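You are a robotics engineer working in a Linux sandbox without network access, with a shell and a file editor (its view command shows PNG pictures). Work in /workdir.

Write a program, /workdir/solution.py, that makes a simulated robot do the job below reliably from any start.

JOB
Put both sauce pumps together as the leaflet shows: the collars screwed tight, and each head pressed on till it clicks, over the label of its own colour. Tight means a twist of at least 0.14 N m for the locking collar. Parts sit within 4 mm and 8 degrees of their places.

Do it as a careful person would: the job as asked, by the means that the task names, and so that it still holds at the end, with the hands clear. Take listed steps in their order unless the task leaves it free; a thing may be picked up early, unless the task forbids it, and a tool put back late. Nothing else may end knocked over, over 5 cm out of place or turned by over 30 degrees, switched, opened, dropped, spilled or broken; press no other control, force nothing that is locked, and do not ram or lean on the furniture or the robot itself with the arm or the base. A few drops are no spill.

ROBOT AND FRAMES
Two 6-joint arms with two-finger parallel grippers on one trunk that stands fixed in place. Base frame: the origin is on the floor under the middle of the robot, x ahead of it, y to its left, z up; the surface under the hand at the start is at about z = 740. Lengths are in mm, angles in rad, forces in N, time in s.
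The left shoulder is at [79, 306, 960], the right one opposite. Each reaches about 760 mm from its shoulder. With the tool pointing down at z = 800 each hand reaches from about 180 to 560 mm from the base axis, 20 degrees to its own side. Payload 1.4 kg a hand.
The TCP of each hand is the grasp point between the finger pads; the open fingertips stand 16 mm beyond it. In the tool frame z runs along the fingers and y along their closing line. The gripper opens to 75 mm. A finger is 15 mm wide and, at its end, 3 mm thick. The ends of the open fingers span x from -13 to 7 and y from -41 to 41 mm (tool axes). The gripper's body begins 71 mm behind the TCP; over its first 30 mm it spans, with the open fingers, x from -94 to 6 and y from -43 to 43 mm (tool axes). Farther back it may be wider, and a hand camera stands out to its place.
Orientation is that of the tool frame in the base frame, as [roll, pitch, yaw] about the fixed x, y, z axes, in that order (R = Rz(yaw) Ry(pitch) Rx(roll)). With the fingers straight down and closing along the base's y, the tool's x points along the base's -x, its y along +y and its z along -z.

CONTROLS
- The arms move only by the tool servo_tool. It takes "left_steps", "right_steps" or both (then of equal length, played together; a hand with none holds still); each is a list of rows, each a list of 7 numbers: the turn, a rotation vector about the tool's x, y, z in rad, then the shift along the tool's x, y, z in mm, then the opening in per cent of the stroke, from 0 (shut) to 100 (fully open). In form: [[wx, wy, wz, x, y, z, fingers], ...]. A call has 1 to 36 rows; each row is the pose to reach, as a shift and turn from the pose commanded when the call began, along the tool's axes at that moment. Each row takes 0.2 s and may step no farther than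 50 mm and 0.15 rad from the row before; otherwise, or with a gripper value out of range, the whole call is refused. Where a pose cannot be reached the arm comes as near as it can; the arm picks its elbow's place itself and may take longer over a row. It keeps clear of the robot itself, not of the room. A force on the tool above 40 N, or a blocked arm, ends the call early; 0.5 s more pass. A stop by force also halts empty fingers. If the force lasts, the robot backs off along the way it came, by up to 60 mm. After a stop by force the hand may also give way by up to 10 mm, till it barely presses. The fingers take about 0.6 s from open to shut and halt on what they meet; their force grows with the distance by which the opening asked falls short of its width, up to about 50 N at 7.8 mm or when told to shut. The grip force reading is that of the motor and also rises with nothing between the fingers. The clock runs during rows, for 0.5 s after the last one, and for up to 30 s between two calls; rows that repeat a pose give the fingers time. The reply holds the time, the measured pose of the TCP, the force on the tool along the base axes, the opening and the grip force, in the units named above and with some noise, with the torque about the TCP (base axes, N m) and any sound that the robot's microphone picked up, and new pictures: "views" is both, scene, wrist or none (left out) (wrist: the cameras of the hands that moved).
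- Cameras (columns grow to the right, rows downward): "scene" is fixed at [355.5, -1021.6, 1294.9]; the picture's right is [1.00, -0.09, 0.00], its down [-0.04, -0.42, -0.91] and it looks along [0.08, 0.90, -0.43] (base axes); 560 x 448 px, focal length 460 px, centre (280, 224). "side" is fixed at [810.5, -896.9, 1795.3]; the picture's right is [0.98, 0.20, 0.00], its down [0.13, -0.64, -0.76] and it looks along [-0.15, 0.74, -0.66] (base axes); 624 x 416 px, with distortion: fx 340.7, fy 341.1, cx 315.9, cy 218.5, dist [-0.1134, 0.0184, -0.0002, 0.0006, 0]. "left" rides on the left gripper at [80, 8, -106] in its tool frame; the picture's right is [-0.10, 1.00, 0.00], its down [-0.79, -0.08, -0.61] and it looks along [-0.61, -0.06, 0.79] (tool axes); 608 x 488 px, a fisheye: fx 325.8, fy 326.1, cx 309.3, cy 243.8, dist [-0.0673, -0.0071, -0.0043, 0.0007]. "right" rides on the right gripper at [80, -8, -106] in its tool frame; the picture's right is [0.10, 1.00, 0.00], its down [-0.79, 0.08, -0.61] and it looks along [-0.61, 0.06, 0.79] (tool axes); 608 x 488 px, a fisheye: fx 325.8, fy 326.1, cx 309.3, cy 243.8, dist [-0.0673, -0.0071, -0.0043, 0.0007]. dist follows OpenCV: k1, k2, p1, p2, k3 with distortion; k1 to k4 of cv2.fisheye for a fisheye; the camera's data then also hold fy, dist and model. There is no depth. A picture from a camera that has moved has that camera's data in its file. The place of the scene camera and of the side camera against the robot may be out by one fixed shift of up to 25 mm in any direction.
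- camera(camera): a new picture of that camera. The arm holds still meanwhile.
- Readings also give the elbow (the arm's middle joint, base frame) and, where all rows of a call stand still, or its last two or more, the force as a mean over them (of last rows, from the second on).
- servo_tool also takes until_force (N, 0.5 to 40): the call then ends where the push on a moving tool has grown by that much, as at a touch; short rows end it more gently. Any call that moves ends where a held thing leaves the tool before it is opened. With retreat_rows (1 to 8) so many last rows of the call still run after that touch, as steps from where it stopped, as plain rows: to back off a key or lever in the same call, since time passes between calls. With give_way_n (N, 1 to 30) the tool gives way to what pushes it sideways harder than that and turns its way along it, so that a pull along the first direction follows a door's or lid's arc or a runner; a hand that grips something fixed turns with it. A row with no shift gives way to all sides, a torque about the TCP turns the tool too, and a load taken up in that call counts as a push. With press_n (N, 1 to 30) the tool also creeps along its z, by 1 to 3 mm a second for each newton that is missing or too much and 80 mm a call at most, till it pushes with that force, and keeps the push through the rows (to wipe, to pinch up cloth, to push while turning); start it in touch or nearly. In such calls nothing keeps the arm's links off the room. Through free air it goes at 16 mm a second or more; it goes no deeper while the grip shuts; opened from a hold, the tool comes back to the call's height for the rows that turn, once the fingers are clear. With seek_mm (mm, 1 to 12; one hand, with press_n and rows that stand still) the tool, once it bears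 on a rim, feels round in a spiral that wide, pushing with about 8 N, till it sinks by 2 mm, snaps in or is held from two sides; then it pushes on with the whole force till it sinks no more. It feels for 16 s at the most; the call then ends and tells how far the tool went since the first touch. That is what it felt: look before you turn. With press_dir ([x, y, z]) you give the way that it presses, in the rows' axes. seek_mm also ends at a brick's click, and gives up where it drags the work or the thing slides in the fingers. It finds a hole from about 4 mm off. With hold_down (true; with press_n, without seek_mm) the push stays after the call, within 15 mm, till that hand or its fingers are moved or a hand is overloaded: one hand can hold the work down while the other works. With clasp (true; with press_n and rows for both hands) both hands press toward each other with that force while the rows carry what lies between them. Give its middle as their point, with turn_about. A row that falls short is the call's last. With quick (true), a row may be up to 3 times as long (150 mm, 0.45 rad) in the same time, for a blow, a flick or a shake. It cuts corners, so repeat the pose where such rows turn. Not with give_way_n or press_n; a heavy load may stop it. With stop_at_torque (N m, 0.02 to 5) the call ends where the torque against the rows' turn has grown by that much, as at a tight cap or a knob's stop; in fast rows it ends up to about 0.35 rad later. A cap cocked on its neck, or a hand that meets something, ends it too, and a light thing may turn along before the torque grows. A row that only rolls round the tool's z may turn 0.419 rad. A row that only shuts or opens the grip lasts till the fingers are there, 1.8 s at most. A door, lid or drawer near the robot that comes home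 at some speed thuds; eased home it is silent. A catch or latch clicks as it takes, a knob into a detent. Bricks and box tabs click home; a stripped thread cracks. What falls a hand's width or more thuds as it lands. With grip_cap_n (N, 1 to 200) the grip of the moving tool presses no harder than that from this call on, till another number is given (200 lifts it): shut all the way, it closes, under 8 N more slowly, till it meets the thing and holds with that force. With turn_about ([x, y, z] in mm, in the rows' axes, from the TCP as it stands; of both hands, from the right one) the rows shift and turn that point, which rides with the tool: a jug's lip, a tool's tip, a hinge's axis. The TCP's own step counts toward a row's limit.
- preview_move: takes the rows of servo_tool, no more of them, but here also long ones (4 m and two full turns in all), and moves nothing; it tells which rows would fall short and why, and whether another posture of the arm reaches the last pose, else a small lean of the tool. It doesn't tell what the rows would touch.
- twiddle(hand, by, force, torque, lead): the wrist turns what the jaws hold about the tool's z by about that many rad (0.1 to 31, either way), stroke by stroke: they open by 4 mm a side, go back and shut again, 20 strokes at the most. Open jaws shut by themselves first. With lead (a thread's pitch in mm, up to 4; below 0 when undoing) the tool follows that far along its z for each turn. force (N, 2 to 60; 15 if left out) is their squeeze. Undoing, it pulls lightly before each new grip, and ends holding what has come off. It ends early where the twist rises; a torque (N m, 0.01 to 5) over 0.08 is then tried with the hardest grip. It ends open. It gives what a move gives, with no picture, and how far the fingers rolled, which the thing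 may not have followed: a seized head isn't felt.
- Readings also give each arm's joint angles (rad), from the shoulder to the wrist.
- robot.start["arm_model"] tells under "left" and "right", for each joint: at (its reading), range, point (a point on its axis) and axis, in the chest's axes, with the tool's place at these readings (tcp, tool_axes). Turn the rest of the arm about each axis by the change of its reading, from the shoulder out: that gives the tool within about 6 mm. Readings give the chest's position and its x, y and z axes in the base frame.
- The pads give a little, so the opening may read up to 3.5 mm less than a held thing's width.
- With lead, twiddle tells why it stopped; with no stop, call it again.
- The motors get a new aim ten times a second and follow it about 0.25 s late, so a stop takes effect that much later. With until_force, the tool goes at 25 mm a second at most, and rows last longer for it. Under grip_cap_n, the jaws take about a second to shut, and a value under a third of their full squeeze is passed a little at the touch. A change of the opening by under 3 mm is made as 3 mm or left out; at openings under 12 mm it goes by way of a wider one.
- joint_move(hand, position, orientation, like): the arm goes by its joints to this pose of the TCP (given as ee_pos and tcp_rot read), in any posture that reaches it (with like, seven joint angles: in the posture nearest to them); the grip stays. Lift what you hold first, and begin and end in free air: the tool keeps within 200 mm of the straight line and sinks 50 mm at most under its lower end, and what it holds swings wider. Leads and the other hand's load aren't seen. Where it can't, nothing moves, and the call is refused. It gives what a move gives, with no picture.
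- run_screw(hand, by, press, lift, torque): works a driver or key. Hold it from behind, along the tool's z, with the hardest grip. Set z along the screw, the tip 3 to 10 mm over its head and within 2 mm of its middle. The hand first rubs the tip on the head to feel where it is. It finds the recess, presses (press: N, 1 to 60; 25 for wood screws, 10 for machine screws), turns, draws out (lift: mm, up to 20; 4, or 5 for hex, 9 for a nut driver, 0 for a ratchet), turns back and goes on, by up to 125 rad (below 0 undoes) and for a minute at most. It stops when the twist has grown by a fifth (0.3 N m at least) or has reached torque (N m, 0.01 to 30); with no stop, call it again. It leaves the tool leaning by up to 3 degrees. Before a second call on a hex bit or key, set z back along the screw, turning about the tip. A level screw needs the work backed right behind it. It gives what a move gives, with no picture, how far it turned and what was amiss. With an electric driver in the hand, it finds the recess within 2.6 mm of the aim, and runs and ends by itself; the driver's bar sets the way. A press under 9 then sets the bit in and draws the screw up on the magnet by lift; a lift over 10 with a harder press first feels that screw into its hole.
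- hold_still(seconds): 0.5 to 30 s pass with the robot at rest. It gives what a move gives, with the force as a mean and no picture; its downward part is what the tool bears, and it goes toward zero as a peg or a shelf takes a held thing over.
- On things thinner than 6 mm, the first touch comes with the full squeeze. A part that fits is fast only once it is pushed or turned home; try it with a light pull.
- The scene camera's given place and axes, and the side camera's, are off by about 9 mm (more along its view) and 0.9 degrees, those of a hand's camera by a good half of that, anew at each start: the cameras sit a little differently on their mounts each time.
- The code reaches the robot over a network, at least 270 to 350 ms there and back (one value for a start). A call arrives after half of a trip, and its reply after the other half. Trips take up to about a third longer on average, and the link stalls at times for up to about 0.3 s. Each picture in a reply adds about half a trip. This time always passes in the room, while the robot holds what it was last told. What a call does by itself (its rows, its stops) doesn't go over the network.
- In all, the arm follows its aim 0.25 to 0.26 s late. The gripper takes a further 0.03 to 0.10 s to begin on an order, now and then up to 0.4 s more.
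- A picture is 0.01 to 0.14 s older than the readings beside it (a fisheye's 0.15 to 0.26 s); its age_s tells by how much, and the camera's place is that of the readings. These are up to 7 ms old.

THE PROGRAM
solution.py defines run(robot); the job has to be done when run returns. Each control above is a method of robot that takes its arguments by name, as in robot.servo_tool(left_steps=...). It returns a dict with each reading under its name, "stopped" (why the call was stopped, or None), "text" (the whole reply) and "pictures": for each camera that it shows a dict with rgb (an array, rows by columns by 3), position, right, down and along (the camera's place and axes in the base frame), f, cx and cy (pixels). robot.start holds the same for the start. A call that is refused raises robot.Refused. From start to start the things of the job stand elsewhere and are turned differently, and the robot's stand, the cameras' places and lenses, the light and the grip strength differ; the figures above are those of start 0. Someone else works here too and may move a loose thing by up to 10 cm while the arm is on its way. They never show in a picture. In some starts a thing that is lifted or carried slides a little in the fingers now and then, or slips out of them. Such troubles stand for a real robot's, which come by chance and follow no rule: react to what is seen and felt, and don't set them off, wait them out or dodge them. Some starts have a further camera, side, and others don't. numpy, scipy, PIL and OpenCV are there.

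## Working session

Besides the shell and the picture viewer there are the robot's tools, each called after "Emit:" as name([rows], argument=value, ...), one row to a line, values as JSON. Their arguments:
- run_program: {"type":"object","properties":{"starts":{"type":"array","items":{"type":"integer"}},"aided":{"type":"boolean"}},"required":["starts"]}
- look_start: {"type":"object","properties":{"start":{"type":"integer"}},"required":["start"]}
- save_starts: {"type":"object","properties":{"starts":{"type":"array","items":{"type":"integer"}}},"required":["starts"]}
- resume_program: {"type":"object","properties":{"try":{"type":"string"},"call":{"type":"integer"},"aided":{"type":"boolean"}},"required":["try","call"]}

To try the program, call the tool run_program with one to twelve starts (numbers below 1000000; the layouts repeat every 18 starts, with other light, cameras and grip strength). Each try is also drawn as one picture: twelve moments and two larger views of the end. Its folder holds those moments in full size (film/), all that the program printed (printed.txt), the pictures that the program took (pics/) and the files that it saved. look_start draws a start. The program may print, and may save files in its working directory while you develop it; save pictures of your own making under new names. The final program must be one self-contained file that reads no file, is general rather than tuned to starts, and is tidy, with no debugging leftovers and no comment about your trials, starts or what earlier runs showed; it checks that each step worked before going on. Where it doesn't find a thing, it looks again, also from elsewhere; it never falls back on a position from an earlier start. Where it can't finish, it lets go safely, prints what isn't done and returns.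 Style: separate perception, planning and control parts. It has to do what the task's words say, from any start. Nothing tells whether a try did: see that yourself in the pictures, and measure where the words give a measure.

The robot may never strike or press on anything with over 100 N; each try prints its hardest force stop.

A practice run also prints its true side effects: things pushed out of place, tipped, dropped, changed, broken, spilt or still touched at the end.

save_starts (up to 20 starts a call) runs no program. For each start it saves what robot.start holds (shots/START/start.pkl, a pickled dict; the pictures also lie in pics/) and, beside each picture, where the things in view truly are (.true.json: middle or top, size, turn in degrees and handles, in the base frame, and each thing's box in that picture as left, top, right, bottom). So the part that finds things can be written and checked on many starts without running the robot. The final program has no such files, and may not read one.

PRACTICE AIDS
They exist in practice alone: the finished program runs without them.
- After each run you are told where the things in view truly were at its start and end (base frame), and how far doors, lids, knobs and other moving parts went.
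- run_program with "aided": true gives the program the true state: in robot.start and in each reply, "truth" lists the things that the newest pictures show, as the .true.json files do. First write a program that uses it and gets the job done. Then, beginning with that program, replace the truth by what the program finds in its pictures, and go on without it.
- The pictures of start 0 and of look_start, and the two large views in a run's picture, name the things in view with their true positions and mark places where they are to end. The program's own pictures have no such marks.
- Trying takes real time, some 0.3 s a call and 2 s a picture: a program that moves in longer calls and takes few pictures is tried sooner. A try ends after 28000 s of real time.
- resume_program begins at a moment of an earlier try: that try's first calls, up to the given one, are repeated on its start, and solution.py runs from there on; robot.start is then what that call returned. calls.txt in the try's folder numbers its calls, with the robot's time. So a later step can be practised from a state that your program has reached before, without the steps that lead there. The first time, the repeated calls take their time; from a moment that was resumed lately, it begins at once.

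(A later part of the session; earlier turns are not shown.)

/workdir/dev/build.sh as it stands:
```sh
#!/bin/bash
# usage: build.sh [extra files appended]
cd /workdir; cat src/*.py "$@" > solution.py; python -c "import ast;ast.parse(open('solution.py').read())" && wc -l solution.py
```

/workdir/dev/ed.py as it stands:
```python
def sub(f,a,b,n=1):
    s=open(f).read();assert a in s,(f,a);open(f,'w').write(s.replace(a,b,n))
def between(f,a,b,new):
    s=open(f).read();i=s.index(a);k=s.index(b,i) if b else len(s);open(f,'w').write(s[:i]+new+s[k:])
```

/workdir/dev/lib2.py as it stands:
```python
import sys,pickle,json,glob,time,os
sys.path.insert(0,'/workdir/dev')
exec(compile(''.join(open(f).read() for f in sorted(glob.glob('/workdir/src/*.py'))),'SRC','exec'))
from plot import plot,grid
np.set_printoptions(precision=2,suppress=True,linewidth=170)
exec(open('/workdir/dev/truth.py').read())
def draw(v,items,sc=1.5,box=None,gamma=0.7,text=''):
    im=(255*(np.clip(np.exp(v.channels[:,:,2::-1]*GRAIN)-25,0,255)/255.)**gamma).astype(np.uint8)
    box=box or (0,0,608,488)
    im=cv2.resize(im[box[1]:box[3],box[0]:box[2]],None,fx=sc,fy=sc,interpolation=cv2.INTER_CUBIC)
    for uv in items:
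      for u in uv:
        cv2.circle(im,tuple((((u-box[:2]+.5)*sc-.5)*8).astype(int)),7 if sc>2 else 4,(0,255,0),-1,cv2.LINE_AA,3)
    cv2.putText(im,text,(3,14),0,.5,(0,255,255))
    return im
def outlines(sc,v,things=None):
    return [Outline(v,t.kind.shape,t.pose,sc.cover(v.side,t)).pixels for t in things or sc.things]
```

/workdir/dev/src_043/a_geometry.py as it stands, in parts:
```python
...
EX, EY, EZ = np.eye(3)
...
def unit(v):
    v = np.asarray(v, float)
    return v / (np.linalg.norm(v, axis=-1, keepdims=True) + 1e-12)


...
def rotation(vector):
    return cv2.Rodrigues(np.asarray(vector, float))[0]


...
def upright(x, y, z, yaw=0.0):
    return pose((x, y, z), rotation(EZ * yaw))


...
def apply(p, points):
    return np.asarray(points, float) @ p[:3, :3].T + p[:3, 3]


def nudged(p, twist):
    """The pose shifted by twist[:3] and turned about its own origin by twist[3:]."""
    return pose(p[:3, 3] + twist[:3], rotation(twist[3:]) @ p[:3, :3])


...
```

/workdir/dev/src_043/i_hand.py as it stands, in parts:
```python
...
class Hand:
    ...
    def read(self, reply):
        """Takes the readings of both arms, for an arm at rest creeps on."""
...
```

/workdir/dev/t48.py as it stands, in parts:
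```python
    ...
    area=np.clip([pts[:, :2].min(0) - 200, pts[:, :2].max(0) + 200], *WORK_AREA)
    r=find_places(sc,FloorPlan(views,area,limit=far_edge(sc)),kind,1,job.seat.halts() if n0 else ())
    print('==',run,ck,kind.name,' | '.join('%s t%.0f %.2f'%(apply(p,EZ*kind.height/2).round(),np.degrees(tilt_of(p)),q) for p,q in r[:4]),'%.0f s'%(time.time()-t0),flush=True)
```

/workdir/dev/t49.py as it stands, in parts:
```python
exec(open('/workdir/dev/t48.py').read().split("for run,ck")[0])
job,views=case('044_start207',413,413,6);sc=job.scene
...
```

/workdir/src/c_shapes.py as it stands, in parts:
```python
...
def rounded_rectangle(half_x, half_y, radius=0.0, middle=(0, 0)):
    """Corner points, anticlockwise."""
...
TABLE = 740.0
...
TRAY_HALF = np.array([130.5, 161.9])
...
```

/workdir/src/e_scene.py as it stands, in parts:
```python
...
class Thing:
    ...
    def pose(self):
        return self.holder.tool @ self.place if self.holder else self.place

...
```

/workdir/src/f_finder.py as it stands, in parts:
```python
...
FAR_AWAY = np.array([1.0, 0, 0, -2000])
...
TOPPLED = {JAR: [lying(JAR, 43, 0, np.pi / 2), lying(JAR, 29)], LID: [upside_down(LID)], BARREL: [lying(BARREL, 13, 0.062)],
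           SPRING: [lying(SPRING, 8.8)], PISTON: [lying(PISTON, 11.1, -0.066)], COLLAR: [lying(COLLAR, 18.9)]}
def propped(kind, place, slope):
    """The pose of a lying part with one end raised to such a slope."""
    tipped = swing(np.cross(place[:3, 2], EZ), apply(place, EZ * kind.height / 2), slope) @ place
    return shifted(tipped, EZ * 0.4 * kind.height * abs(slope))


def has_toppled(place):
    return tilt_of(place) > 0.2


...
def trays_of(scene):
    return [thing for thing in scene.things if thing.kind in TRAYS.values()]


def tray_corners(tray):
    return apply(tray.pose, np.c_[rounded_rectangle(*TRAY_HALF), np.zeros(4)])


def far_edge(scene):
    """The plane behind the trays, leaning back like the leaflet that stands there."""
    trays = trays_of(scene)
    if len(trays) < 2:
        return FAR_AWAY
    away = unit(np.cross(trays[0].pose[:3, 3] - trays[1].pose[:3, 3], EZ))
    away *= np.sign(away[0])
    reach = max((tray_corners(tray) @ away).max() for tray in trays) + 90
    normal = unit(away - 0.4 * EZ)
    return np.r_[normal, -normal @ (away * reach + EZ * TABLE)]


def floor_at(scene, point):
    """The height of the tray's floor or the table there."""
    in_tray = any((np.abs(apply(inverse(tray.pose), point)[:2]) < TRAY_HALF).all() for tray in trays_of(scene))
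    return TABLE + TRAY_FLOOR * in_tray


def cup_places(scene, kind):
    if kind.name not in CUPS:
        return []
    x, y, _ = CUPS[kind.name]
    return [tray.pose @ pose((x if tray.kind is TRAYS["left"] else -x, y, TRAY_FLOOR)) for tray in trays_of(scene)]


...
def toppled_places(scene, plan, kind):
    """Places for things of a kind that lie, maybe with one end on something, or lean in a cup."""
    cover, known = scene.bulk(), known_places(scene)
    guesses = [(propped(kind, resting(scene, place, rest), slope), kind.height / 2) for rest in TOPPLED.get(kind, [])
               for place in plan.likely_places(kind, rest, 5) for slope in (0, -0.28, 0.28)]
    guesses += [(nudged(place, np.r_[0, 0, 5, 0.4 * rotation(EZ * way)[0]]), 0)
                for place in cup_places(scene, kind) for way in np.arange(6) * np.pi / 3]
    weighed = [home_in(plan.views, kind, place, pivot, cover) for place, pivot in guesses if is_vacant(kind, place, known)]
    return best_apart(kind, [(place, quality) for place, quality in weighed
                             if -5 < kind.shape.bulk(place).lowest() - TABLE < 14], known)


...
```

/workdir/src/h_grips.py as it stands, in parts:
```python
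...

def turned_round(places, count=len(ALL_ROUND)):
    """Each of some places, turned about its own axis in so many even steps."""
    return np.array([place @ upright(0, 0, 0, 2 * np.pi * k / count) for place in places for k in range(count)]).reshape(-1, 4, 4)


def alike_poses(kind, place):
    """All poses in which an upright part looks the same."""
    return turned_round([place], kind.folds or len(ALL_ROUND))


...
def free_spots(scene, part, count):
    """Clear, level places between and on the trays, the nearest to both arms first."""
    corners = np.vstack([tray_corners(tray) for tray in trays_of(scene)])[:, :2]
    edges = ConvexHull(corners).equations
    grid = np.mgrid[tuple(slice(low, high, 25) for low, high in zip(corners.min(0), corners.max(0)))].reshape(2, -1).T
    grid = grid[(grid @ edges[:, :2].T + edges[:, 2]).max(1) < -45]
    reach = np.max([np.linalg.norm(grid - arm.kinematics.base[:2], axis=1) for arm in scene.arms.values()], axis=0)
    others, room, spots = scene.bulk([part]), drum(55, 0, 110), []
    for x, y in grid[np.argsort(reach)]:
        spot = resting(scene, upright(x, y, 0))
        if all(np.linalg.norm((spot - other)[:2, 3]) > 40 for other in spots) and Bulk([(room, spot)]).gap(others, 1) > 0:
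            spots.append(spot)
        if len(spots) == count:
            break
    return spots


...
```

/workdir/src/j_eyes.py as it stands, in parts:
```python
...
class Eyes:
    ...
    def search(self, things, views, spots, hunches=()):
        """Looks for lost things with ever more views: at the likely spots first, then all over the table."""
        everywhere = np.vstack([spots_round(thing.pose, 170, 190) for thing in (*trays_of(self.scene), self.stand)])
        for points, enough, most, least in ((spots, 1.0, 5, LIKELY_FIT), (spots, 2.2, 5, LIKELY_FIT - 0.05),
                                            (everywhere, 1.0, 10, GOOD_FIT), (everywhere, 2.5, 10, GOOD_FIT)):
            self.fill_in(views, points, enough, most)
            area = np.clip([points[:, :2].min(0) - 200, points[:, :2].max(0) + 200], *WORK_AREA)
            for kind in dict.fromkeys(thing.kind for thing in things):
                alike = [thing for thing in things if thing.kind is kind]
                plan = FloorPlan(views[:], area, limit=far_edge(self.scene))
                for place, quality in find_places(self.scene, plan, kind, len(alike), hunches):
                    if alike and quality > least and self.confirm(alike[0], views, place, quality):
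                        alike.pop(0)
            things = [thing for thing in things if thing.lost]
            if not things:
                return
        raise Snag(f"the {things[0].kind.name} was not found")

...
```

View /workdir/v/a.jpg

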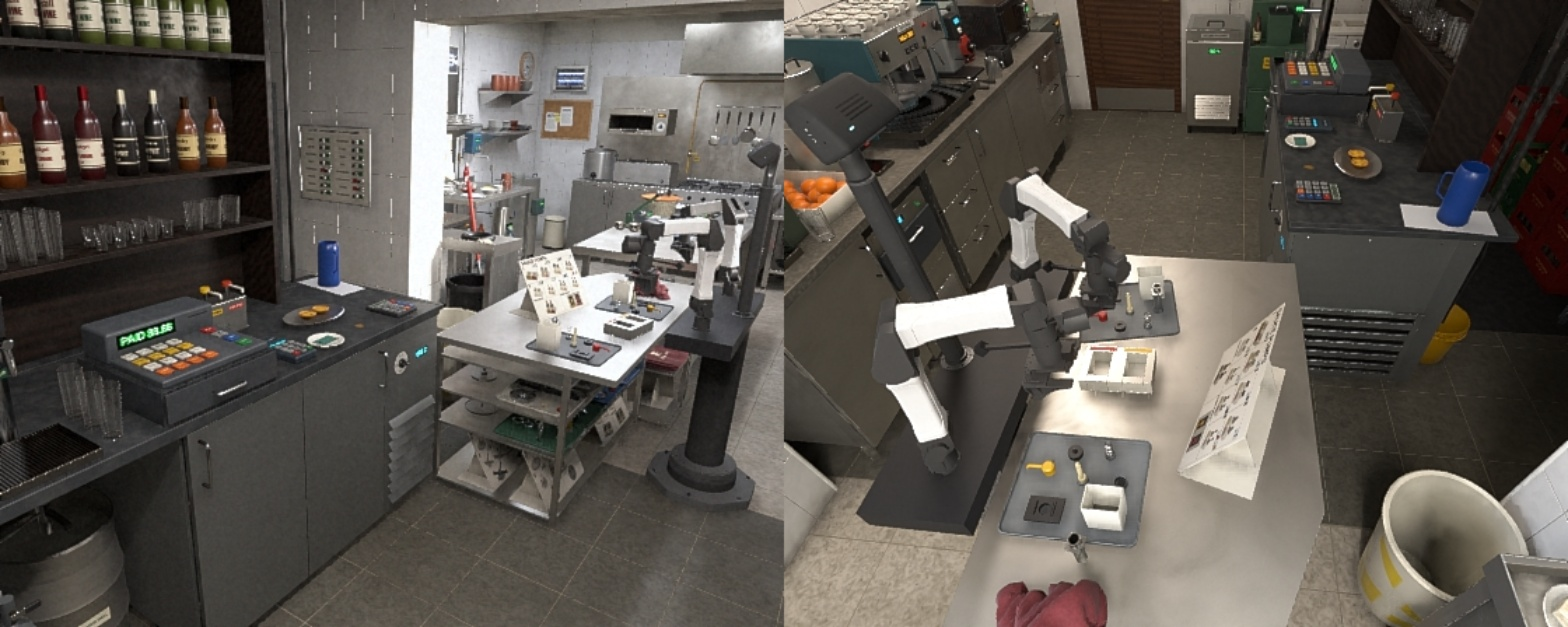

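```bash
cd /workdir; export OMP_NUM_THREADS=1 OPENBLAS_NUM_THREADS=1
cat > /tmp/e.py <<'E'
exec(open('/workdir/dev/ed.py').read())
between('src/f_finder.py','def far_edge','def floor_at','''def far_edge(scene, beyond=0.0):
    """The plane behind the trays and all parts, leaning back like the leaflet that stands there."""
    trays = trays_of(scene)
    if len(trays) < 2:
        return FAR_AWAY
    away = unit(np.cross(trays[0].pose[:3, 3] - trays[1].pose[:3, 3], EZ))
    away *= np.sign(away[0])
    reach = max(thing.middle @ away + (TRAY_HALF[1] + 35 + beyond if thing in trays else 70)
                for thing in scene.things if not (thing.lost or thing.holder))
    normal = unit(away - 0.45 * EZ)
    return np.r_[normal, -normal @ (away * reach + EZ * TABLE)]


''')
sub('src/j_eyes.py','limit=far_edge(self.scene))','limit=far_edge(self.scene, 25))')
between('src/f_finder.py','''    guesses += [(nudged(place, np.r_[0, 0, 5''','    weighed = [home_in','''    for place in turned_round(cup_places(scene, kind), 12):
        guesses.append((place @ pose(EZ * 5, rotation(EX * 0.4)), 0))
        guesses.append((propped(kind, place @ pose(EX * kind.height / 2) @ TOPPLED[kind][0], -0.28), kind.height / 2))
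''')
sub('src/f_finder.py','''that lie, maybe with one end on something, or lean in a cup.''','''that lie, maybe with one end on something, or lean in or on a cup.''')
between('src/h_grips.py','def turned_round','def alike_poses','')
sub('src/f_finder.py','def has_toppled','''def turned_round(places, count=24):
    """Each of some places, turned about its own axis in so many even steps."""
    return np.array([place @ upright(0, 0, 0, 2 * np.pi * k / count) for place in places for k in range(count)]).reshape(-1, 4, 4)


def has_toppled''')
between('src/f_finder.py','def tray_corners','def far_edge','')
sub('src/h_grips.py','''    corners = np.vstack([tray_corners(tray) for tray in trays_of(scene)])[:, :2]''','''    outline = np.c_[rounded_rectangle(*TRAY_HALF), np.zeros(4)]
    corners = np.vstack([apply(tray.pose, outline) for tray in trays_of(scene)])[:, :2]''')
sub('dev/t48.py','far_edge(sc)','far_edge(sc,25)')
E
python /tmp/e.py; python dev/t48.py; cat dev/t34.py
```

```text
== 044_start206 76 piston [ 358. -265.  788.] t0 0.60 | [205. 257. 761.] t80 0.26 | [ 345. -508.  784.] t0 0.24 | [ 282. -511.  784.] t0 0.21 7 s
== 044_start206 76 piston [ 358. -266.  788.] t0 0.75 | [ 428. -191.  788.] t0 0.03 3 s
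== 044_start207 413 spring [ 502. -107.  761.] t108 0.71 | [469. -87. 774.] t0 0.27 | [ 493. -133.  774.] t0 0.24 | [ 307. -104.  746.] t86 0.18 10 s
== 038_start100 406 barrel [661. 412. 765.] t106 0.60 | [519. 319. 799.] t0 0.25 | [429. 371. 799.] t0 0.22 | [582. 354. 772.] t103 0.07 29 s
== 038_start101 264 barrel [511. 368. 802.] t16 0.51 | [349. 283. 799.] t0 0.19 | [432. 251. 776.] t93 0.15 21 s
== 038_start103 245 barrel [ 517. -333.  767.] t95 0.54 | [ 327. -346.  799.] t0 0.23 | [422. -61. 795.] t0 0.20 | [ 586. -108.  795.] t0 0.19 28 s
== 038_start104 333 barrel [547. 338. 800.] t32 0.57 | [344. 227. 799.] t0 0.23 | [ 515. -272.  799.] t0 0.22 | [388. 229. 799.] t0 0.17 27 s
== 044_start205 264 barrel [ 432. -341.  768.] t75 0.56 | [ 340. -377.  795.] t0 0.27 | [ 450. -116.  799.] t0 0.17 | [ 380. -388.  795.] t0 0.00 18 s
== 044_start205 295 barrel [ 435. -321.  772.] t108 0.24 | [247. 562. 799.] t0 0.24 | [ 451. -117.  799.] t0 0.22 | [398. -70. 799.] t0 0.21 21 s
== 044_start205 365 barrel [ 342. -171.  760.] t86 0.63 | [ 315. -120.  765.] t94 0.44 | [ 365. -379.  795.] t0 0.28 | [ 409. -374.  795.] t0 0.19 19 s
== 044_start205 498 barrel [331. 317. 756.] t86 0.69 | [341. 374. 759.] t93 0.41 | [247. 197. 888.] t1 0.38 | [257. 197. 877.] t1 0.37 17 s
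# offline smoke test of the planners
exec(open('/workdir/dev/lib2.py').read())
for s in map(int,sys.argv[1:]):
    d=pickle.load(open(f'shots/{s}/start.pkl','rb'));sc=Scene(d)
    for k,p in start_truth(s): sc.add(k,p,spread(1,.3,.003,.01))
    stand=sc.things[0];t0=time.time();o=[]
    for seat in plan_seats(sc,stand):
        part=seat.part
        try:
            leg,direct=plan_leg(sc,seat)
            o.append('%s%s%d:%.0f'%('' if direct else '*',leg.arm.side[0],round(np.degrees(np.arcsin(leg.grip[2,0])*-1)),leg.cost))
            p0=part.place;part.place=inverse(leg.grip);part.holder=leg.arm
            try: plan_parking(sc,part,leg.hold)
            except Snag: o[-1]+='!park'
            part.holder=None
        except Snag as e: o.append('NONE')
        part.place=seat.at(-seat.depth*.6)
        assert seat.has_entered()
        try: plan_push(sc,seat)
        except Snag: o[-1]+='!push'
        if part.kind is COLLAR: plan_stroke(sc,seat)
        seat.go_farther();part.place=seat.home;assert seat.holds();seat.bind(sc)
    print(s,' '.join(o),round(time.time()-t0))
```

```bash
cd /workdir; export OMP_NUM_THREADS=1 OPENBLAS_NUM_THREADS=1
(python dev/t34.py 0 1 2 3 4 5 6 7 8 > /tmp/a1 2>&1 & python dev/t34.py 9 10 11 12 13 14 15 16 17 > /tmp/a2 2>&1; wait); cat /tmp/a1 /tmp/a2; grep -c "NO WATCHER" runs/044*/log.txt runs/038*/log.txt
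```

```text
0 l10:1 r10:1 l0:1 r10:1 l10:1 r20:1 l10:1 r10:1 l10:1 r20:1 l10:1 r10:1 *r-10:1 l-20:2 8
1 l20:2 r30:2 l0:1 r30:2 l20:1 r40:3 l10:1 r40:3 l10:1 r40:3 l10:1 r40:3 r30:3 l-20:2 3
2 *r10:1 l20:1 r30:5 l10:1 r40:3 l20:2 r30:3 l20:1 r40:3 l20:1 l30:2 l20:1 l30:2 l-20:2 4
3 l50:4 l50:5 l10:1 l40:3 l30:2 r50:4 l20:1 l30:2 l20:1 l30:2 l10:1 l20:1 l20:3 l10:1 4
4 r10:1 l10:1 r10:1 l0:1 r20:1 l10:1 r20:1 l10:1 r20:1 l10:1 r20:1 l10:1 *r-10:3 l0:1 6
5 l10:1 r40:3 l0:1 *r10:2 l20:1 r40:4 l10:1 l30:2 l10:1 l40:3 l10:1 l20:1 r40:3 l20:1 6
6 l10:1 r0:1 l0:1 r0:1 l10:1 r10:1 l10:1 r10:1 l10:1 r10:1 l10:1 r10:1 r-10:2 l0:3 5
7 r30:2 l10:1 r30:5 l0:1 r30:3 l10:1 l10:1 l10:1 l20:1 l10:1 l10:1 l10:1 l10:1 l0:1 3
8 l10:1 r10:1 l0:1 r0:2 l20:1 r20:1 l10:1 r20:1 l20:1 r20:1 l10:1 r20:1 r-30:3 l10:1 4
9 r40:3 l40:3 r30:3 l10:1 r30:2 l30:2 r30:2 l20:1 r30:2 l10:1 l20:1 l10:1 r-30:5 *l0:1 4
10 *r20:1 l30:2 r30:4 l10:1 r30:3 l30:2 r30:2 l20:1 r30:3 l20:1 r30:2 l20:1 *r20:1 l-20:2 5
11 l10:1 r20:1 l10:1 r10:3 l20:1 r20:2 l10:1 r20:1 l20:1 r20:1 l10:1 r20:1 r-40:7 l10:1 3
12 r20:1 l20:1 r10:1 l0:0 r20:2 l10:1 r20:1 l10:1 r20:2 l10:1 l10:1 l10:1 l0:2 l-10:1 4
13 r10:1 l10:1 r10:4 l0:1 r20:1 l20:1 r10:1 l10:1 r20:1 l10:1 r10:1 l10:1 *r-10:1 l-10:1 7
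14 r10:1 l10:1 r0:3 l0:1 r10:1 l10:1 r10:1 l10:1 r10:1 l10:1 r10:1 l10:1 r10:2 l0:1 4
15 l10:1 r0:1 l10:1 r0:1 l20:1 r10:1 l10:1 r10:1 l20:1 r10:1 l10:1 r10:1 r-20:2 l10:1 5
16 l30:2 r10:1 l10:1 r40:3 l30:2 r20:1 l20:1 r20:1 l20:1 r20:1 l10:1 r20:1 l40:3 l10:1 3
17 r10:1 l10:1 r20:1 l10:1 r20:1 l20:1 r10:1 l10:1 r10:1 l10:1 r10:1 l10:1 r-10:1 *l0:1 6
runs/044_start200/log.txt:2
runs/044_start201/log.txt:1
runs/044_start202/log.txt:0
runs/044_start203/log.txt:0
runs/044_start204/log.txt:0
runs/044_start205/log.txt:1
runs/044_start206/log.txt:0
runs/044_start207/log.txt:0
runs/044_start21/log.txt:1
runs/044_start25/log.txt:1
runs/038_start100/log.txt:0
runs/038_start101/log.txt:0
runs/038_start103/log.txt:0
runs/038_start104/log.txt:0
runs/038_start12/log.txt:0
runs/038_start16/log.txt:0
runs/038_start17/log.txt:0
runs/038_start8/log.txt:0
runs/038_start9/log.txt:0
```

```bash
cd /workdir; cat dev/x_a.py; dev/build.sh dev/x_harness.py dev/x_a.py; cp -r src dev/src_045; df -h . | tail -1
```

```text
def run(robot): run_dev(robot)
2911 solution.py
/dev/vda        252G  8.6G   73G  11% /
```

Emit:
run_program(starts=[28,29,30,31,32,33,34,35,36,37], aided=true)

```text
start 28: the program ran to its end; ended at 2823 s after 1001 calls; force stops 0; side effects: none; picture: runs/045_start28/film.png
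truly, at the start (base frame, mm): sauce pump stand middle [471.0, 129.0, 765.0], turned 38.0 degrees; sauce jar middle [589.0, 493.0, 796.0], turned -94.0 degrees; jar lid middle [440.0, 504.0, 754.0], turned -94.0 degrees; pump barrel middle [598.0, 410.0, 799.0], turned -94.0 degrees; pump spring middle [553.0, 340.0, 774.0], turned -94.0 degrees; pump piston middle [503.0, 417.0, 788.0], turned -94.0 degrees; sauce jar middle [556.0, -306.0, 796.0], turned 76.0 degrees; jar lid middle [382.0, -291.0, 754.0], turned -173.0 degrees; pump barrel middle [583.0, -385.0, 795.0], turned 180.0 degrees; pump spring middle [563.0, -140.0, 774.0], turned -90.0 degrees; pump piston middle [508.0, -213.0, 788.0], turned -90.0 degrees; locking collar middle [463.0, 352.0, 752.0], turned -4.0 degrees; yellow pump head middle [396.0, -195.0, 758.0], turned -90.0 degrees; locking collar middle [473.0, -145.0, 752.0], turned 0.0 degrees; red pump head middle [390.0, 408.0, 758.0], turned -94.0 degrees; left sauce pump tray middle [499.0, 430.0, 749.0], turned -94.0 degrees
truly, at the end (base frame, mm): sauce pump stand middle [472.0, 129.0, 765.0], turned 38.0 degrees; sauce jar middle [513.0, 160.0, 798.0], turned -144.0 degrees; jar lid middle [513.0, 160.0, 855.0], turned -146.0 degrees; pump barrel middle [514.0, 160.0, 834.0], turned -145.0 degrees; pump piston middle [514.0, 161.0, 889.0], turned -133.0 degrees; sauce jar middle [430.0, 97.0, 798.0], turned 36.0 degrees; jar lid middle [430.0, 97.0, 855.0], turned -146.0 degrees; pump barrel middle [431.0, 97.0, 834.0], turned -56.0 degrees; pump spring middle [432.0, 97.0, 815.0], turned -54.0 degrees; pump piston middle [432.0, 97.0, 889.0], turned -57.0 degrees; locking collar middle [514.0, 160.0, 885.0], turned -82.0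 degrees; yellow pump head middle [446.0, 80.0, 935.0], turned 38.0 degrees; locking collar middle [431.0, 97.0, 885.0], turned 4.0 degrees; red pump head middle [527.0, 143.0, 935.0], turned 37.0 degrees; left sauce pump tray middle [499.0, 429.0, 749.0], turned -94.0 degrees; red staff t-shirt middle [538.0, -537.0, 784.0], its own corners (two of the hem, then the upper outer ends) [[529.0, -443.0, 744.0], [557.0, -547.0, 742.0], [408.0, -456.0, 752.0], [597.0, -467.0, 741.0]], the middle of its top edge [505.0, -648.0, 745.0], 12% lying open
1001 Both pumps are together.

start 29: the program ran to its end; ended at 2409 s after 904 calls; force stops 0; side effects: none; picture: runs/045_start29/film.png
truly, at the start (base frame, mm): sauce pump stand middle [394.0, 97.0, 765.0], turned -180.0 degrees; sauce jar middle [478.0, 440.0, 796.0], turned -81.0 degrees; jar lid middle [330.0, 415.0, 754.0], turned -81.0 degrees; pump barrel middle [507.0, 361.0, 799.0], turned -81.0 degrees; pump spring middle [479.0, 283.0, 774.0], turned -81.0 degrees; pump piston middle [413.0, 346.0, 788.0], turned -81.0 degrees; sauce jar middle [479.0, -404.0, 796.0], turned -90.0 degrees; jar lid middle [287.0, -397.0, 754.0], turned 8.0 degrees; pump barrel middle [494.0, -321.0, 799.0], turned -90.0 degrees; pump spring middle [454.0, -249.0, 774.0], turned -90.0 degrees; pump piston middle [399.0, -322.0, 788.0], turned -90.0 degrees; locking collar middle [389.0, 273.0, 752.0], turned 9.0 degrees; yellow pump head middle [287.0, -304.0, 758.0], turned -90.0 degrees; locking collar middle [364.0, -254.0, 752.0], turned 0.0 degrees; red pump head middle [305.0, 310.0, 758.0], turned -81.0 degrees; left sauce pump tray middle [406.0, 357.0, 749.0], turned -81.0 degrees
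truly, at the end (base frame, mm): sauce pump stand middle [394.0, 97.0, 765.0], turned -180.0 degrees; sauce jar middle [446.0, 98.0, 798.0], turned 178.0 degrees; jar lid middle [446.0, 98.0, 855.0], turned 177.0 degrees; pump barrel middle [445.0, 98.0, 834.0], turned -93.0 degrees; pump spring middle [445.0, 99.0, 815.0], turned -112.0 degrees; pump piston middle [445.0, 98.0, 889.0], turned -125.0 degrees; sauce jar middle [341.0, 97.0, 798.0], turned -1.0 degrees; jar lid middle [341.0, 97.0, 855.0], turned 178.0 degrees; pump barrel middle [340.0, 96.0, 834.0], turned -2.0 degrees; pump spring middle [341.0, 95.0, 815.0], turned -50.0 degrees; pump piston middle [341.0, 96.0, 889.0], turned -33.0 degrees; locking collar middle [445.0, 98.0, 885.0], turned 33.0 degrees; yellow pump head middle [446.0, 120.0, 935.0], turned 180.0 degrees; locking collar middle [340.0, 96.0, 885.0], turned -3.0 degrees; red pump head middle [341.0, 119.0, 935.0], turned -180.0 degrees; left sauce pump tray middle [406.0, 357.0, 749.0], turned -81.0 degrees
904 Both pumps are together.

start 30: the program ran to its end; ended at 2212 s after 823 calls; force stops 0; side effects: none; picture: runs/045_start30/film.png
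truly, at the start (base frame, mm): sauce pump stand middle [353.0, 135.0, 765.0], turned 100.0 degrees; sauce jar middle [470.0, 588.0, 796.0], turned -84.0 degrees; jar lid middle [321.0, 571.0, 754.0], turned -84.0 degrees; pump barrel middle [494.0, 508.0, 799.0], turned -84.0 degrees; pump spring middle [463.0, 431.0, 774.0], turned -84.0 degrees; pump piston middle [400.0, 498.0, 788.0], turned -84.0 degrees; sauce jar middle [468.0, -248.0, 796.0], turned -41.0 degrees; jar lid middle [335.0, -228.0, 754.0], turned -14.0 degrees; pump barrel middle [502.0, -164.0, 799.0], turned -88.0 degrees; pump spring middle [460.0, -92.0, 774.0], turned -88.0 degrees; pump piston middle [407.0, -166.0, 788.0], turned -88.0 degrees; locking collar middle [373.0, 426.0, 752.0], turned 6.0 degrees; yellow pump head middle [294.0, -152.0, 758.0], turned -88.0 degrees; locking collar middle [370.0, -99.0, 752.0], turned 2.0 degrees; red pump head middle [290.0, 467.0, 758.0], turned -84.0 degrees; right sauce pump tray middle [403.0, -179.0, 749.0], turned -88.0 degrees
truly, at the end (base frame, mm): sauce pump stand middle [353.0, 135.0, 765.0], turned 100.0 degrees; sauce jar middle [344.0, 186.0, 798.0], turned -82.0 degrees; jar lid middle [344.0, 186.0, 855.0], turned -84.0 degrees; pump barrel middle [344.0, 185.0, 834.0], turned -173.0 degrees; pump piston middle [344.0, 184.0, 889.0], turned -136.0 degrees; sauce jar middle [361.0, 83.0, 798.0], turned -82.0 degrees; jar lid middle [361.0, 83.0, 855.0], turned -83.0 degrees; pump barrel middle [361.0, 82.0, 834.0], turned -83.0 degrees; pump spring middle [360.0, 83.0, 815.0], turned -66.0 degrees; pump piston middle [361.0, 82.0, 889.0], turned -54.0 degrees; locking collar middle [344.0, 185.0, 885.0], turned -76.0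 degrees; yellow pump head middle [383.0, 86.0, 935.0], turned 100.0 degrees; locking collar middle [361.0, 82.0, 885.0], turned 69.0 degrees; red pump head middle [366.0, 188.0, 936.0], turned 100.0 degrees; red staff t-shirt middle [438.0, -487.0, 784.0], its own corners (two of the hem, then the upper outer ends) [[429.0, -393.0, 744.0], [457.0, -497.0, 742.0], [308.0, -406.0, 752.0], [497.0, -417.0, 741.0]], the middle of its top edge [405.0, -598.0, 745.0], 12% lying open; left sauce pump tray middle [393.0, 509.0, 749.0], turned -84.0 degrees
823 Both pumps are together.

start 31: the program ran to its end; ended at 2534 s after 922 calls; force stops 0; side effects: none; picture: runs/045_start31/film.png
truly, at the start (base frame, mm): sauce pump stand middle [363.0, 66.0, 765.0], turned 8.0 degrees; sauce jar middle [454.0, 373.0, 796.0], turned -95.0 degrees; jar lid middle [304.0, 387.0, 754.0], turned -95.0 degrees; pump barrel middle [461.0, 290.0, 799.0], turned -95.0 degrees; pump spring middle [415.0, 221.0, 774.0], turned -95.0 degrees; pump piston middle [367.0, 299.0, 788.0], turned -95.0 degrees; sauce jar middle [412.0, -426.0, 796.0], turned 91.0 degrees; jar lid middle [248.0, -383.0, 754.0], turned -153.0 degrees; pump barrel middle [462.0, -329.0, 799.0], turned -93.0 degrees; pump spring middle [425.0, -254.0, 774.0], turned -93.0 degrees; pump piston middle [367.0, -325.0, 788.0], turned -93.0 degrees; locking collar middle [326.0, 234.0, 752.0], turned -5.0 degrees; yellow pump head middle [256.0, -302.0, 758.0], turned -93.0 degrees; locking collar middle [335.0, -255.0, 752.0], turned -3.0 degrees; red pump head middle [253.0, 291.0, 758.0], turned -95.0 degrees; right sauce pump tray middle [362.0, -336.0, 749.0], turned -93.0 degrees
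truly, at the end (base frame, mm): sauce pump stand middle [363.0, 66.0, 765.0], turned 8.0 degrees; sauce jar middle [415.0, 73.0, 798.0], turned -174.0 degrees; jar lid middle [415.0, 73.0, 855.0], turned -176.0 degrees; pump barrel middle [415.0, 72.0, 834.0], turned -175.0 degrees; pump piston middle [414.0, 73.0, 889.0], turned -143.0 degrees; sauce jar middle [312.0, 58.0, 798.0], turned -174.0 degrees; jar lid middle [312.0, 58.0, 855.0], turned 4.0 degrees; pump barrel middle [311.0, 58.0, 834.0], turned 5.0 degrees; pump piston middle [311.0, 58.0, 889.0], turned -36.0 degrees; locking collar middle [415.0, 72.0, 885.0], turned 21.0 degrees; yellow pump head middle [314.0, 37.0, 935.0], turned 8.0 degrees; locking collar middle [311.0, 58.0, 885.0], turned -17.0 degrees; red pump head middle [417.0, 51.0, 935.0], turned 8.0 degrees; right sauce pump tray middle [362.0, -336.0, 749.0], turned -93.0 degrees; left sauce pump tray middle [363.0, 311.0, 749.0], turned -95.0 degrees; red staff t-shirt middle [388.0, -637.0, 784.0], its own corners (two of the hem, then the upper outer ends) [[379.0, -543.0, 744.0], [407.0, -647.0, 742.0], [258.0, -556.0, 752.0], [447.0, -567.0, 741.0]], the middle of its top edge [355.0, -748.0, 745.0], 12% lying open
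922 Both pumps are together.

start 32: the program ran to its end; ended at 790 s after 231 calls; force stops 0; side effects: none; picture: runs/045_start32/film.png
truly, at the start (base frame, mm): sauce pump stand middle [333.0, 34.0, 765.0], turned 113.0 degrees; sauce jar middle [505.0, 430.0, 796.0], turned -88.0 degrees; jar lid middle [355.0, 424.0, 754.0], turned -88.0 degrees; pump barrel middle [523.0, 349.0, 799.0], turned -88.0 degrees; pump spring middle [487.0, 274.0, 774.0], turned -88.0 degrees; pump piston middle [429.0, 345.0, 788.0], turned -88.0 degrees; sauce jar middle [511.0, -351.0, 796.0], turned -84.0 degrees; jar lid middle [373.0, -379.0, 754.0], turned -64.0 degrees; pump barrel middle [469.0, -275.0, 799.0], turned -77.0 degrees; pump spring middle [470.0, -199.0, 774.0], turned -84.0 degrees; pump piston middle [423.0, -277.0, 788.0], turned -84.0 degrees; locking collar middle [396.0, 276.0, 752.0], turned 2.0 degrees; yellow pump head middle [306.0, -261.0, 758.0], turned 142.0 degrees; locking collar middle [381.0, -213.0, 752.0], turned 6.0 degrees; red pump head middle [317.0, 322.0, 758.0], turned -88.0 degrees; right sauce pump tray middle [420.0, -290.0, 749.0], turned -84.0 degrees
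truly, at the end (base frame, mm): sauce pump stand middle [333.0, 34.0, 765.0], turned 113.0 degrees; sauce jar middle [310.0, 82.0, 798.0], turned -67.0 degrees; jar lid middle [355.0, 424.0, 754.0], turned -88.0 degrees; pump barrel middle [523.0, 349.0, 799.0], turned -88.0 degrees; pump spring middle [487.0, 274.0, 774.0], turned -88.0 degrees; pump piston middle [429.0, 345.0, 788.0], turned -88.0 degrees; sauce jar middle [352.0, -15.0, 798.0], turned -67.0 degrees; jar lid middle [476.0, -384.0, 754.0], turned 95.0 degrees; pump barrel middle [469.0, -275.0, 799.0], turned -77.0 degrees; pump spring middle [470.0, -199.0, 774.0], turned -84.0 degrees; pump piston middle [423.0, -277.0, 788.0], turned -84.0 degrees; locking collar middle [396.0, 276.0, 752.0], turned 2.0 degrees; yellow pump head middle [306.0, -261.0, 758.0], turned 142.0 degrees; locking collar middle [381.0, -213.0, 752.0], turned 6.0 degrees; red pump head middle [317.0, 322.0, 758.0], turned -88.0 degrees; left sauce pump tray middle [423.0, 357.0, 749.0], turned -88.0 degrees
140 Snag: a part slipped out of the right hand
162 Snag: the lid is not where it was
186 Snag: a part slipped out of the right hand
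213 Snag: a part slipped out of the right hand
231 Snag: no grip stands the lid up
231 Snag: no grip stands the lid up
231 Snag: no grip stands the lid up
231 Snag: no grip stands the lid up
231 Giving up: 8 attempts were in vain
231 Not done: fitting the yellow pump's lid; fitting the red pump's lid; fitting the yellow pump's barrel; fitting the red pump's barrel; fitting the yellow pump's spring; fitting the red pump's spring; fitting the yellow pump's piston; fitting the red pump's piston; fitting the yellow pump's collar; screwing the yellow pump's collar tight; fitting the red pump's collar; screwing the red pump's collar tight; fitting the yellow pump's head; fitting the red pump's head

start 33: the program ran to its end; ended at 2441 s after 883 calls; force stops 0; side effects: none; picture: runs/045_start33/film.png
truly, at the start (base frame, mm): sauce pump stand middle [335.0, 7.0, 765.0], turned -167.0 degrees; sauce jar middle [519.0, 427.0, 796.0], turned -97.0 degrees; jar lid middle [370.0, 445.0, 754.0], turned -97.0 degrees; pump barrel middle [525.0, 344.0, 799.0], turned -97.0 degrees; pump spring middle [476.0, 276.0, 774.0], turned -97.0 degrees; pump piston middle [430.0, 355.0, 788.0], turned -97.0 degrees; sauce jar middle [460.0, -347.0, 796.0], turned -148.0 degrees; jar lid middle [338.0, -345.0, 754.0], turned -90.0 degrees; pump barrel middle [368.0, -439.0, 795.0], turned -11.0 degrees; pump spring middle [463.0, -190.0, 774.0], turned -90.0 degrees; pump piston middle [408.0, -263.0, 788.0], turned -90.0 degrees; locking collar middle [388.0, 292.0, 752.0], turned -7.0 degrees; yellow pump head middle [278.0, -285.0, 758.0], turned -90.0 degrees; locking collar middle [373.0, -195.0, 752.0], turned 0.0 degrees; red pump head middle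 [317.0, 350.0, 758.0], turned -97.0 degrees; right sauce pump tray middle [403.0, -275.0, 749.0], turned -90.0 degrees
truly, at the end (base frame, mm): sauce pump stand middle [335.0, 7.0, 765.0], turned -167.0 degrees; sauce jar middle [386.0, 19.0, 798.0], turned -169.0 degrees; jar lid middle [386.0, 19.0, 855.0], turned -171.0 degrees; pump barrel middle [385.0, 18.0, 834.0], turned -170.0 degrees; pump piston middle [386.0, 18.0, 889.0], turned -141.0 degrees; sauce jar middle [285.0, -4.0, 798.0], turned 11.0 degrees; jar lid middle [285.0, -5.0, 855.0], turned 9.0 degrees; pump barrel middle [284.0, -5.0, 834.0], turned 101.0 degrees; pump spring middle [285.0, -5.0, 815.0], turned -61.0 degrees; pump piston middle [284.0, -4.0, 889.0], turned -31.0 degrees; locking collar middle [385.0, 18.0, 885.0], turned -90.0 degrees; yellow pump head middle [381.0, 40.0, 935.0], turned -168.0 degrees; locking collar middle [284.0, -5.0, 885.0], turned -4.0 degrees; red pump head middle [279.0, 17.0, 935.0], turned -167.0 degrees; left sauce pump tray middle [427.0, 368.0, 749.0], turned -97.0 degrees; right sauce pump tray middle [403.0, -275.0, 749.0], turned -90.0 degrees
883 Both pumps are together.

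start 34: the program ran to its end; ended at 2352 s after 889 calls; force stops 0; side effects: none; picture: runs/045_start34/film.png
truly, at the start (base frame, mm): sauce pump stand middle [394.0, 83.0, 765.0], turned -160.0 degrees; sauce jar middle [557.0, 519.0, 796.0], turned -84.0 degrees; jar lid middle [408.0, 502.0, 754.0], turned -84.0 degrees; pump barrel middle [581.0, 439.0, 799.0], turned -84.0 degrees; pump spring middle [550.0, 362.0, 774.0], turned -84.0 degrees; pump piston middle [487.0, 429.0, 788.0], turned -84.0 degrees; sauce jar middle [379.0, -428.0, 792.0], turned -107.0 degrees; jar lid middle [416.0, -320.0, 754.0], turned -116.0 degrees; pump barrel middle [556.0, -334.0, 799.0], turned -32.0 degrees; pump spring middle [537.0, -210.0, 774.0], turned -104.0 degrees; pump piston middle [467.0, -268.0, 788.0], turned -104.0 degrees; locking collar middle [460.0, 357.0, 752.0], turned 6.0 degrees; yellow pump head middle [362.0, -224.0, 758.0], turned -104.0 degrees; locking collar middle [449.0, -194.0, 752.0], turned -14.0 degrees; red pump head middle [377.0, 398.0, 758.0], turned -84.0 degrees; left sauce pump tray middle [481.0, 440.0, 749.0], turned -84.0 degrees
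truly, at the end (base frame, mm): sauce pump stand middle [394.0, 83.0, 765.0], turned -161.0 degrees; sauce jar middle [443.0, 100.0, 798.0], turned -162.0 degrees; jar lid middle [443.0, 101.0, 855.0], turned -164.0 degrees; pump barrel middle [444.0, 101.0, 834.0], turned -163.0 degrees; pump piston middle [443.0, 102.0, 889.0], turned -130.0 degrees; sauce jar middle [345.0, 65.0, 798.0], turned 18.0 degrees; jar lid middle [345.0, 65.0, 855.0], turned -163.0 degrees; pump barrel middle [344.0, 64.0, 834.0], turned 17.0 degrees; pump piston middle [344.0, 64.0, 889.0], turned -56.0 degrees; locking collar middle [444.0, 101.0, 885.0], turned -85.0 degrees; yellow pump head middle [436.0, 123.0, 935.0], turned -161.0 degrees; locking collar middle [344.0, 64.0, 885.0], turned -13.0 degrees; red pump head middle [337.0, 85.0, 935.0], turned -161.0 degrees; left sauce pump tray middle [480.0, 440.0, 749.0], turned -84.0 degrees; right sauce pump tray middle [459.0, -278.0, 749.0], turned -104.0 degrees; red staff t-shirt middle [488.0, -587.0, 784.0], its own corners (two of the hem, then the upper outer ends) [[479.0, -493.0, 744.0], [507.0, -597.0, 742.0], [358.0, -506.0, 752.0], [547.0, -517.0, 741.0]], the middle of its top edge [455.0, -698.0, 745.0], 12% lying open
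889 Both pumps are together.

start 35: the program ran to its end; ended at 2446 s after 905 calls; force stops 0; side effects: none; picture: runs/045_start35/film.png
truly, at the start (base frame, mm): sauce pump stand middle [359.0, 62.0, 765.0], turned 54.0 degrees; sauce jar middle [516.0, 472.0, 796.0], turned -94.0 degrees; jar lid middle [367.0, 482.0, 754.0], turned -94.0 degrees; pump barrel middle [526.0, 390.0, 799.0], turned -94.0 degrees; pump spring middle [481.0, 319.0, 774.0], turned -94.0 degrees; pump piston middle [431.0, 396.0, 788.0], turned -94.0 degrees; sauce jar middle [513.0, -335.0, 796.0], turned -147.0 degrees; jar lid middle [358.0, -342.0, 754.0], turned -81.0 degrees; pump barrel middle [391.0, -443.0, 795.0], turned 27.0 degrees; pump spring middle [463.0, -190.0, 774.0], turned -90.0 degrees; pump piston middle [408.0, -263.0, 788.0], turned -90.0 degrees; locking collar middle [392.0, 330.0, 752.0], turned -4.0 degrees; yellow pump head middle [296.0, -245.0, 758.0], turned -90.0 degrees; locking collar middle [373.0, -195.0, 752.0], turned 0.0 degrees; red pump head middle [318.0, 385.0, 758.0], turned -94.0 degrees; left sauce pump tray middle [427.0, 408.0, 749.0], turned -94.0 degrees
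truly, at the end (base frame, mm): sauce pump stand middle [360.0, 62.0, 765.0], turned 54.0 degrees; sauce jar middle [391.0, 103.0, 798.0], turned -128.0 degrees; jar lid middle [391.0, 103.0, 855.0], turned -129.0 degrees; pump barrel middle [390.0, 103.0, 834.0], turned -129.0 degrees; pump piston middle [390.0, 103.0, 889.0], turned -144.0 degrees; sauce jar middle [329.0, 20.0, 798.0], turned -128.0 degrees; jar lid middle [329.0, 20.0, 855.0], turned -130.0 degrees; pump barrel middle [329.0, 19.0, 834.0], turned 141.0 degrees; pump piston middle [329.0, 19.0, 889.0], turned -54.0 degrees; locking collar middle [390.0, 103.0, 885.0], turned -96.0 degrees; yellow pump head middle [347.0, 5.0, 935.0], turned 54.0 degrees; locking collar middle [329.0, 19.0, 885.0], turned -10.0 degrees; red pump head middle [408.0, 90.0, 935.0], turned 55.0 degrees; left sauce pump tray middle [427.0, 408.0, 749.0], turned -94.0 degrees; right sauce pump tray middle [403.0, -275.0, 749.0], turned -90.0 degrees; red staff t-shirt middle [438.0, -587.0, 784.0], its own corners (two of the hem, then the upper outer ends) [[429.0, -493.0, 744.0], [457.0, -597.0, 742.0], [308.0, -506.0, 752.0], [497.0, -517.0, 741.0]], the middle of its top edge [405.0, -698.0, 745.0], 12% lying open
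905 Both pumps are together.

start 36: the program ran to its end; ended at 2315 s after 868 calls; force stops 0; side effects: none; picture: runs/045_start36/film.png
truly, at the start (base frame, mm): sauce pump stand middle [361.0, -27.0, 765.0], turned -18.0 degrees; sauce jar middle [498.0, 384.0, 796.0], turned -98.0 degrees; jar lid middle [350.0, 403.0, 754.0], turned -98.0 degrees; pump barrel middle [502.0, 300.0, 799.0], turned -98.0 degrees; pump spring middle [453.0, 233.0, 774.0], turned -98.0 degrees; pump piston middle [408.0, 313.0, 788.0], turned -98.0 degrees; sauce jar middle [506.0, -378.0, 796.0], turned 88.0 degrees; jar lid middle [336.0, -351.0, 754.0], turned 16.0 degrees; pump barrel middle [299.0, -495.0, 795.0], turned 175.0 degrees; pump spring middle [463.0, -240.0, 774.0], turned -90.0 degrees; pump piston middle [408.0, -313.0, 788.0], turned -90.0 degrees; locking collar middle [364.0, 250.0, 752.0], turned -8.0 degrees; yellow pump head middle [384.0, -502.0, 754.0], turned 60.0 degrees; locking collar middle [373.0, -245.0, 752.0], turned 0.0 degrees; red pump head middle [295.0, 310.0, 758.0], turned -98.0 degrees; left sauce pump tray middle [405.0, 326.0, 749.0], turned -98.0 degrees
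truly, at the end (base frame, mm): sauce pump stand middle [361.0, -27.0, 765.0], turned -18.0 degrees; sauce jar middle [311.0, -11.0, 798.0], turned 160.0 degrees; jar lid middle [311.0, -11.0, 855.0], turned 158.0 degrees; pump barrel middle [310.0, -11.0, 834.0], turned -111.0 degrees; pump piston middle [310.0, -11.0, 889.0], turned -150.0 degrees; sauce jar middle [410.0, -44.0, 798.0], turned 160.0 degrees; jar lid middle [410.0, -44.0, 855.0], turned 158.0 degrees; pump barrel middle [410.0, -45.0, 834.0], turned -110.0 degrees; pump spring middle [409.0, -45.0, 815.0], turned -65.0 degrees; pump piston middle [410.0, -45.0, 889.0], turned -50.0 degrees; locking collar middle [310.0, -11.0, 885.0], turned -105.0 degrees; yellow pump head middle [303.0, -32.0, 935.0], turned -18.0 degrees; locking collar middle [410.0, -45.0, 885.0], turned -20.0 degrees; red pump head middle [403.0, -66.0, 935.0], turned -18.0 degrees; right sauce pump tray middle [403.0, -325.0, 749.0], turned -90.0 degrees; left sauce pump tray middle [405.0, 325.0, 749.0], turned -98.0 degrees
868 Both pumps are together.

start 37: the program ran to its end; ended at 2478 s after 900 calls; force stops 0; side effects: none; picture: runs/045_start37/film.png
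truly, at the start (base frame, mm): sauce pump stand middle [428.0, 91.0, 765.0], turned -24.0 degrees; sauce jar middle [564.0, 483.0, 796.0], turned -93.0 degrees; jar lid middle [414.0, 490.0, 754.0], turned -93.0 degrees; pump barrel middle [575.0, 400.0, 799.0], turned -93.0 degrees; pump spring middle [531.0, 329.0, 774.0], turned -93.0 degrees; pump piston middle [480.0, 405.0, 788.0], turned -93.0 degrees; sauce jar middle [532.0, -351.0, 796.0], turned -93.0 degrees; jar lid middle [382.0, -344.0, 754.0], turned -93.0 degrees; pump barrel middle [517.0, -266.0, 799.0], turned -170.0 degrees; pump spring middle [514.0, -195.0, 774.0], turned -93.0 degrees; pump piston middle [456.0, -265.0, 788.0], turned -93.0 degrees; locking collar middle [441.0, 338.0, 752.0], turned -3.0 degrees; yellow pump head middle [423.0, -419.0, 754.0], turned 137.0 degrees; locking collar middle [424.0, -195.0, 752.0], turned -3.0 degrees; red pump head middle [367.0, 392.0, 758.0], turned -93.0 degrees; left sauce pump tray middle [475.0, 417.0, 749.0], turned -93.0 degrees
truly, at the end (base frame, mm): sauce pump stand middle [428.0, 91.0, 765.0], turned -24.0 degrees; sauce jar middle [382.0, 113.0, 798.0], turned 155.0 degrees; jar lid middle [382.0, 113.0, 855.0], turned 153.0 degrees; pump barrel middle [382.0, 113.0, 834.0], turned -116.0 degrees; pump piston middle [382.0, 113.0, 889.0], turned -131.0 degrees; sauce jar middle [476.0, 70.0, 798.0], turned -26.0 degrees; jar lid middle [476.0, 70.0, 855.0], turned -28.0 degrees; pump barrel middle [477.0, 69.0, 834.0], turned -116.0 degrees; pump spring middle [476.0, 68.0, 815.0], turned -58.0 degrees; pump piston middle [477.0, 69.0, 889.0], turned -45.0 degrees; locking collar middle [382.0, 113.0, 885.0], turned -79.0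 degrees; yellow pump head middle [372.0, 92.0, 935.0], turned -25.0 degrees; locking collar middle [477.0, 69.0, 885.0], turned -13.0 degrees; red pump head middle [468.0, 49.0, 935.0], turned -24.0 degrees; left sauce pump tray middle [475.0, 417.0, 749.0], turned -93.0 degrees; right sauce pump tray middle [450.0, -277.0, 749.0], turned -93.0 degrees
900 Both pumps are together.
```

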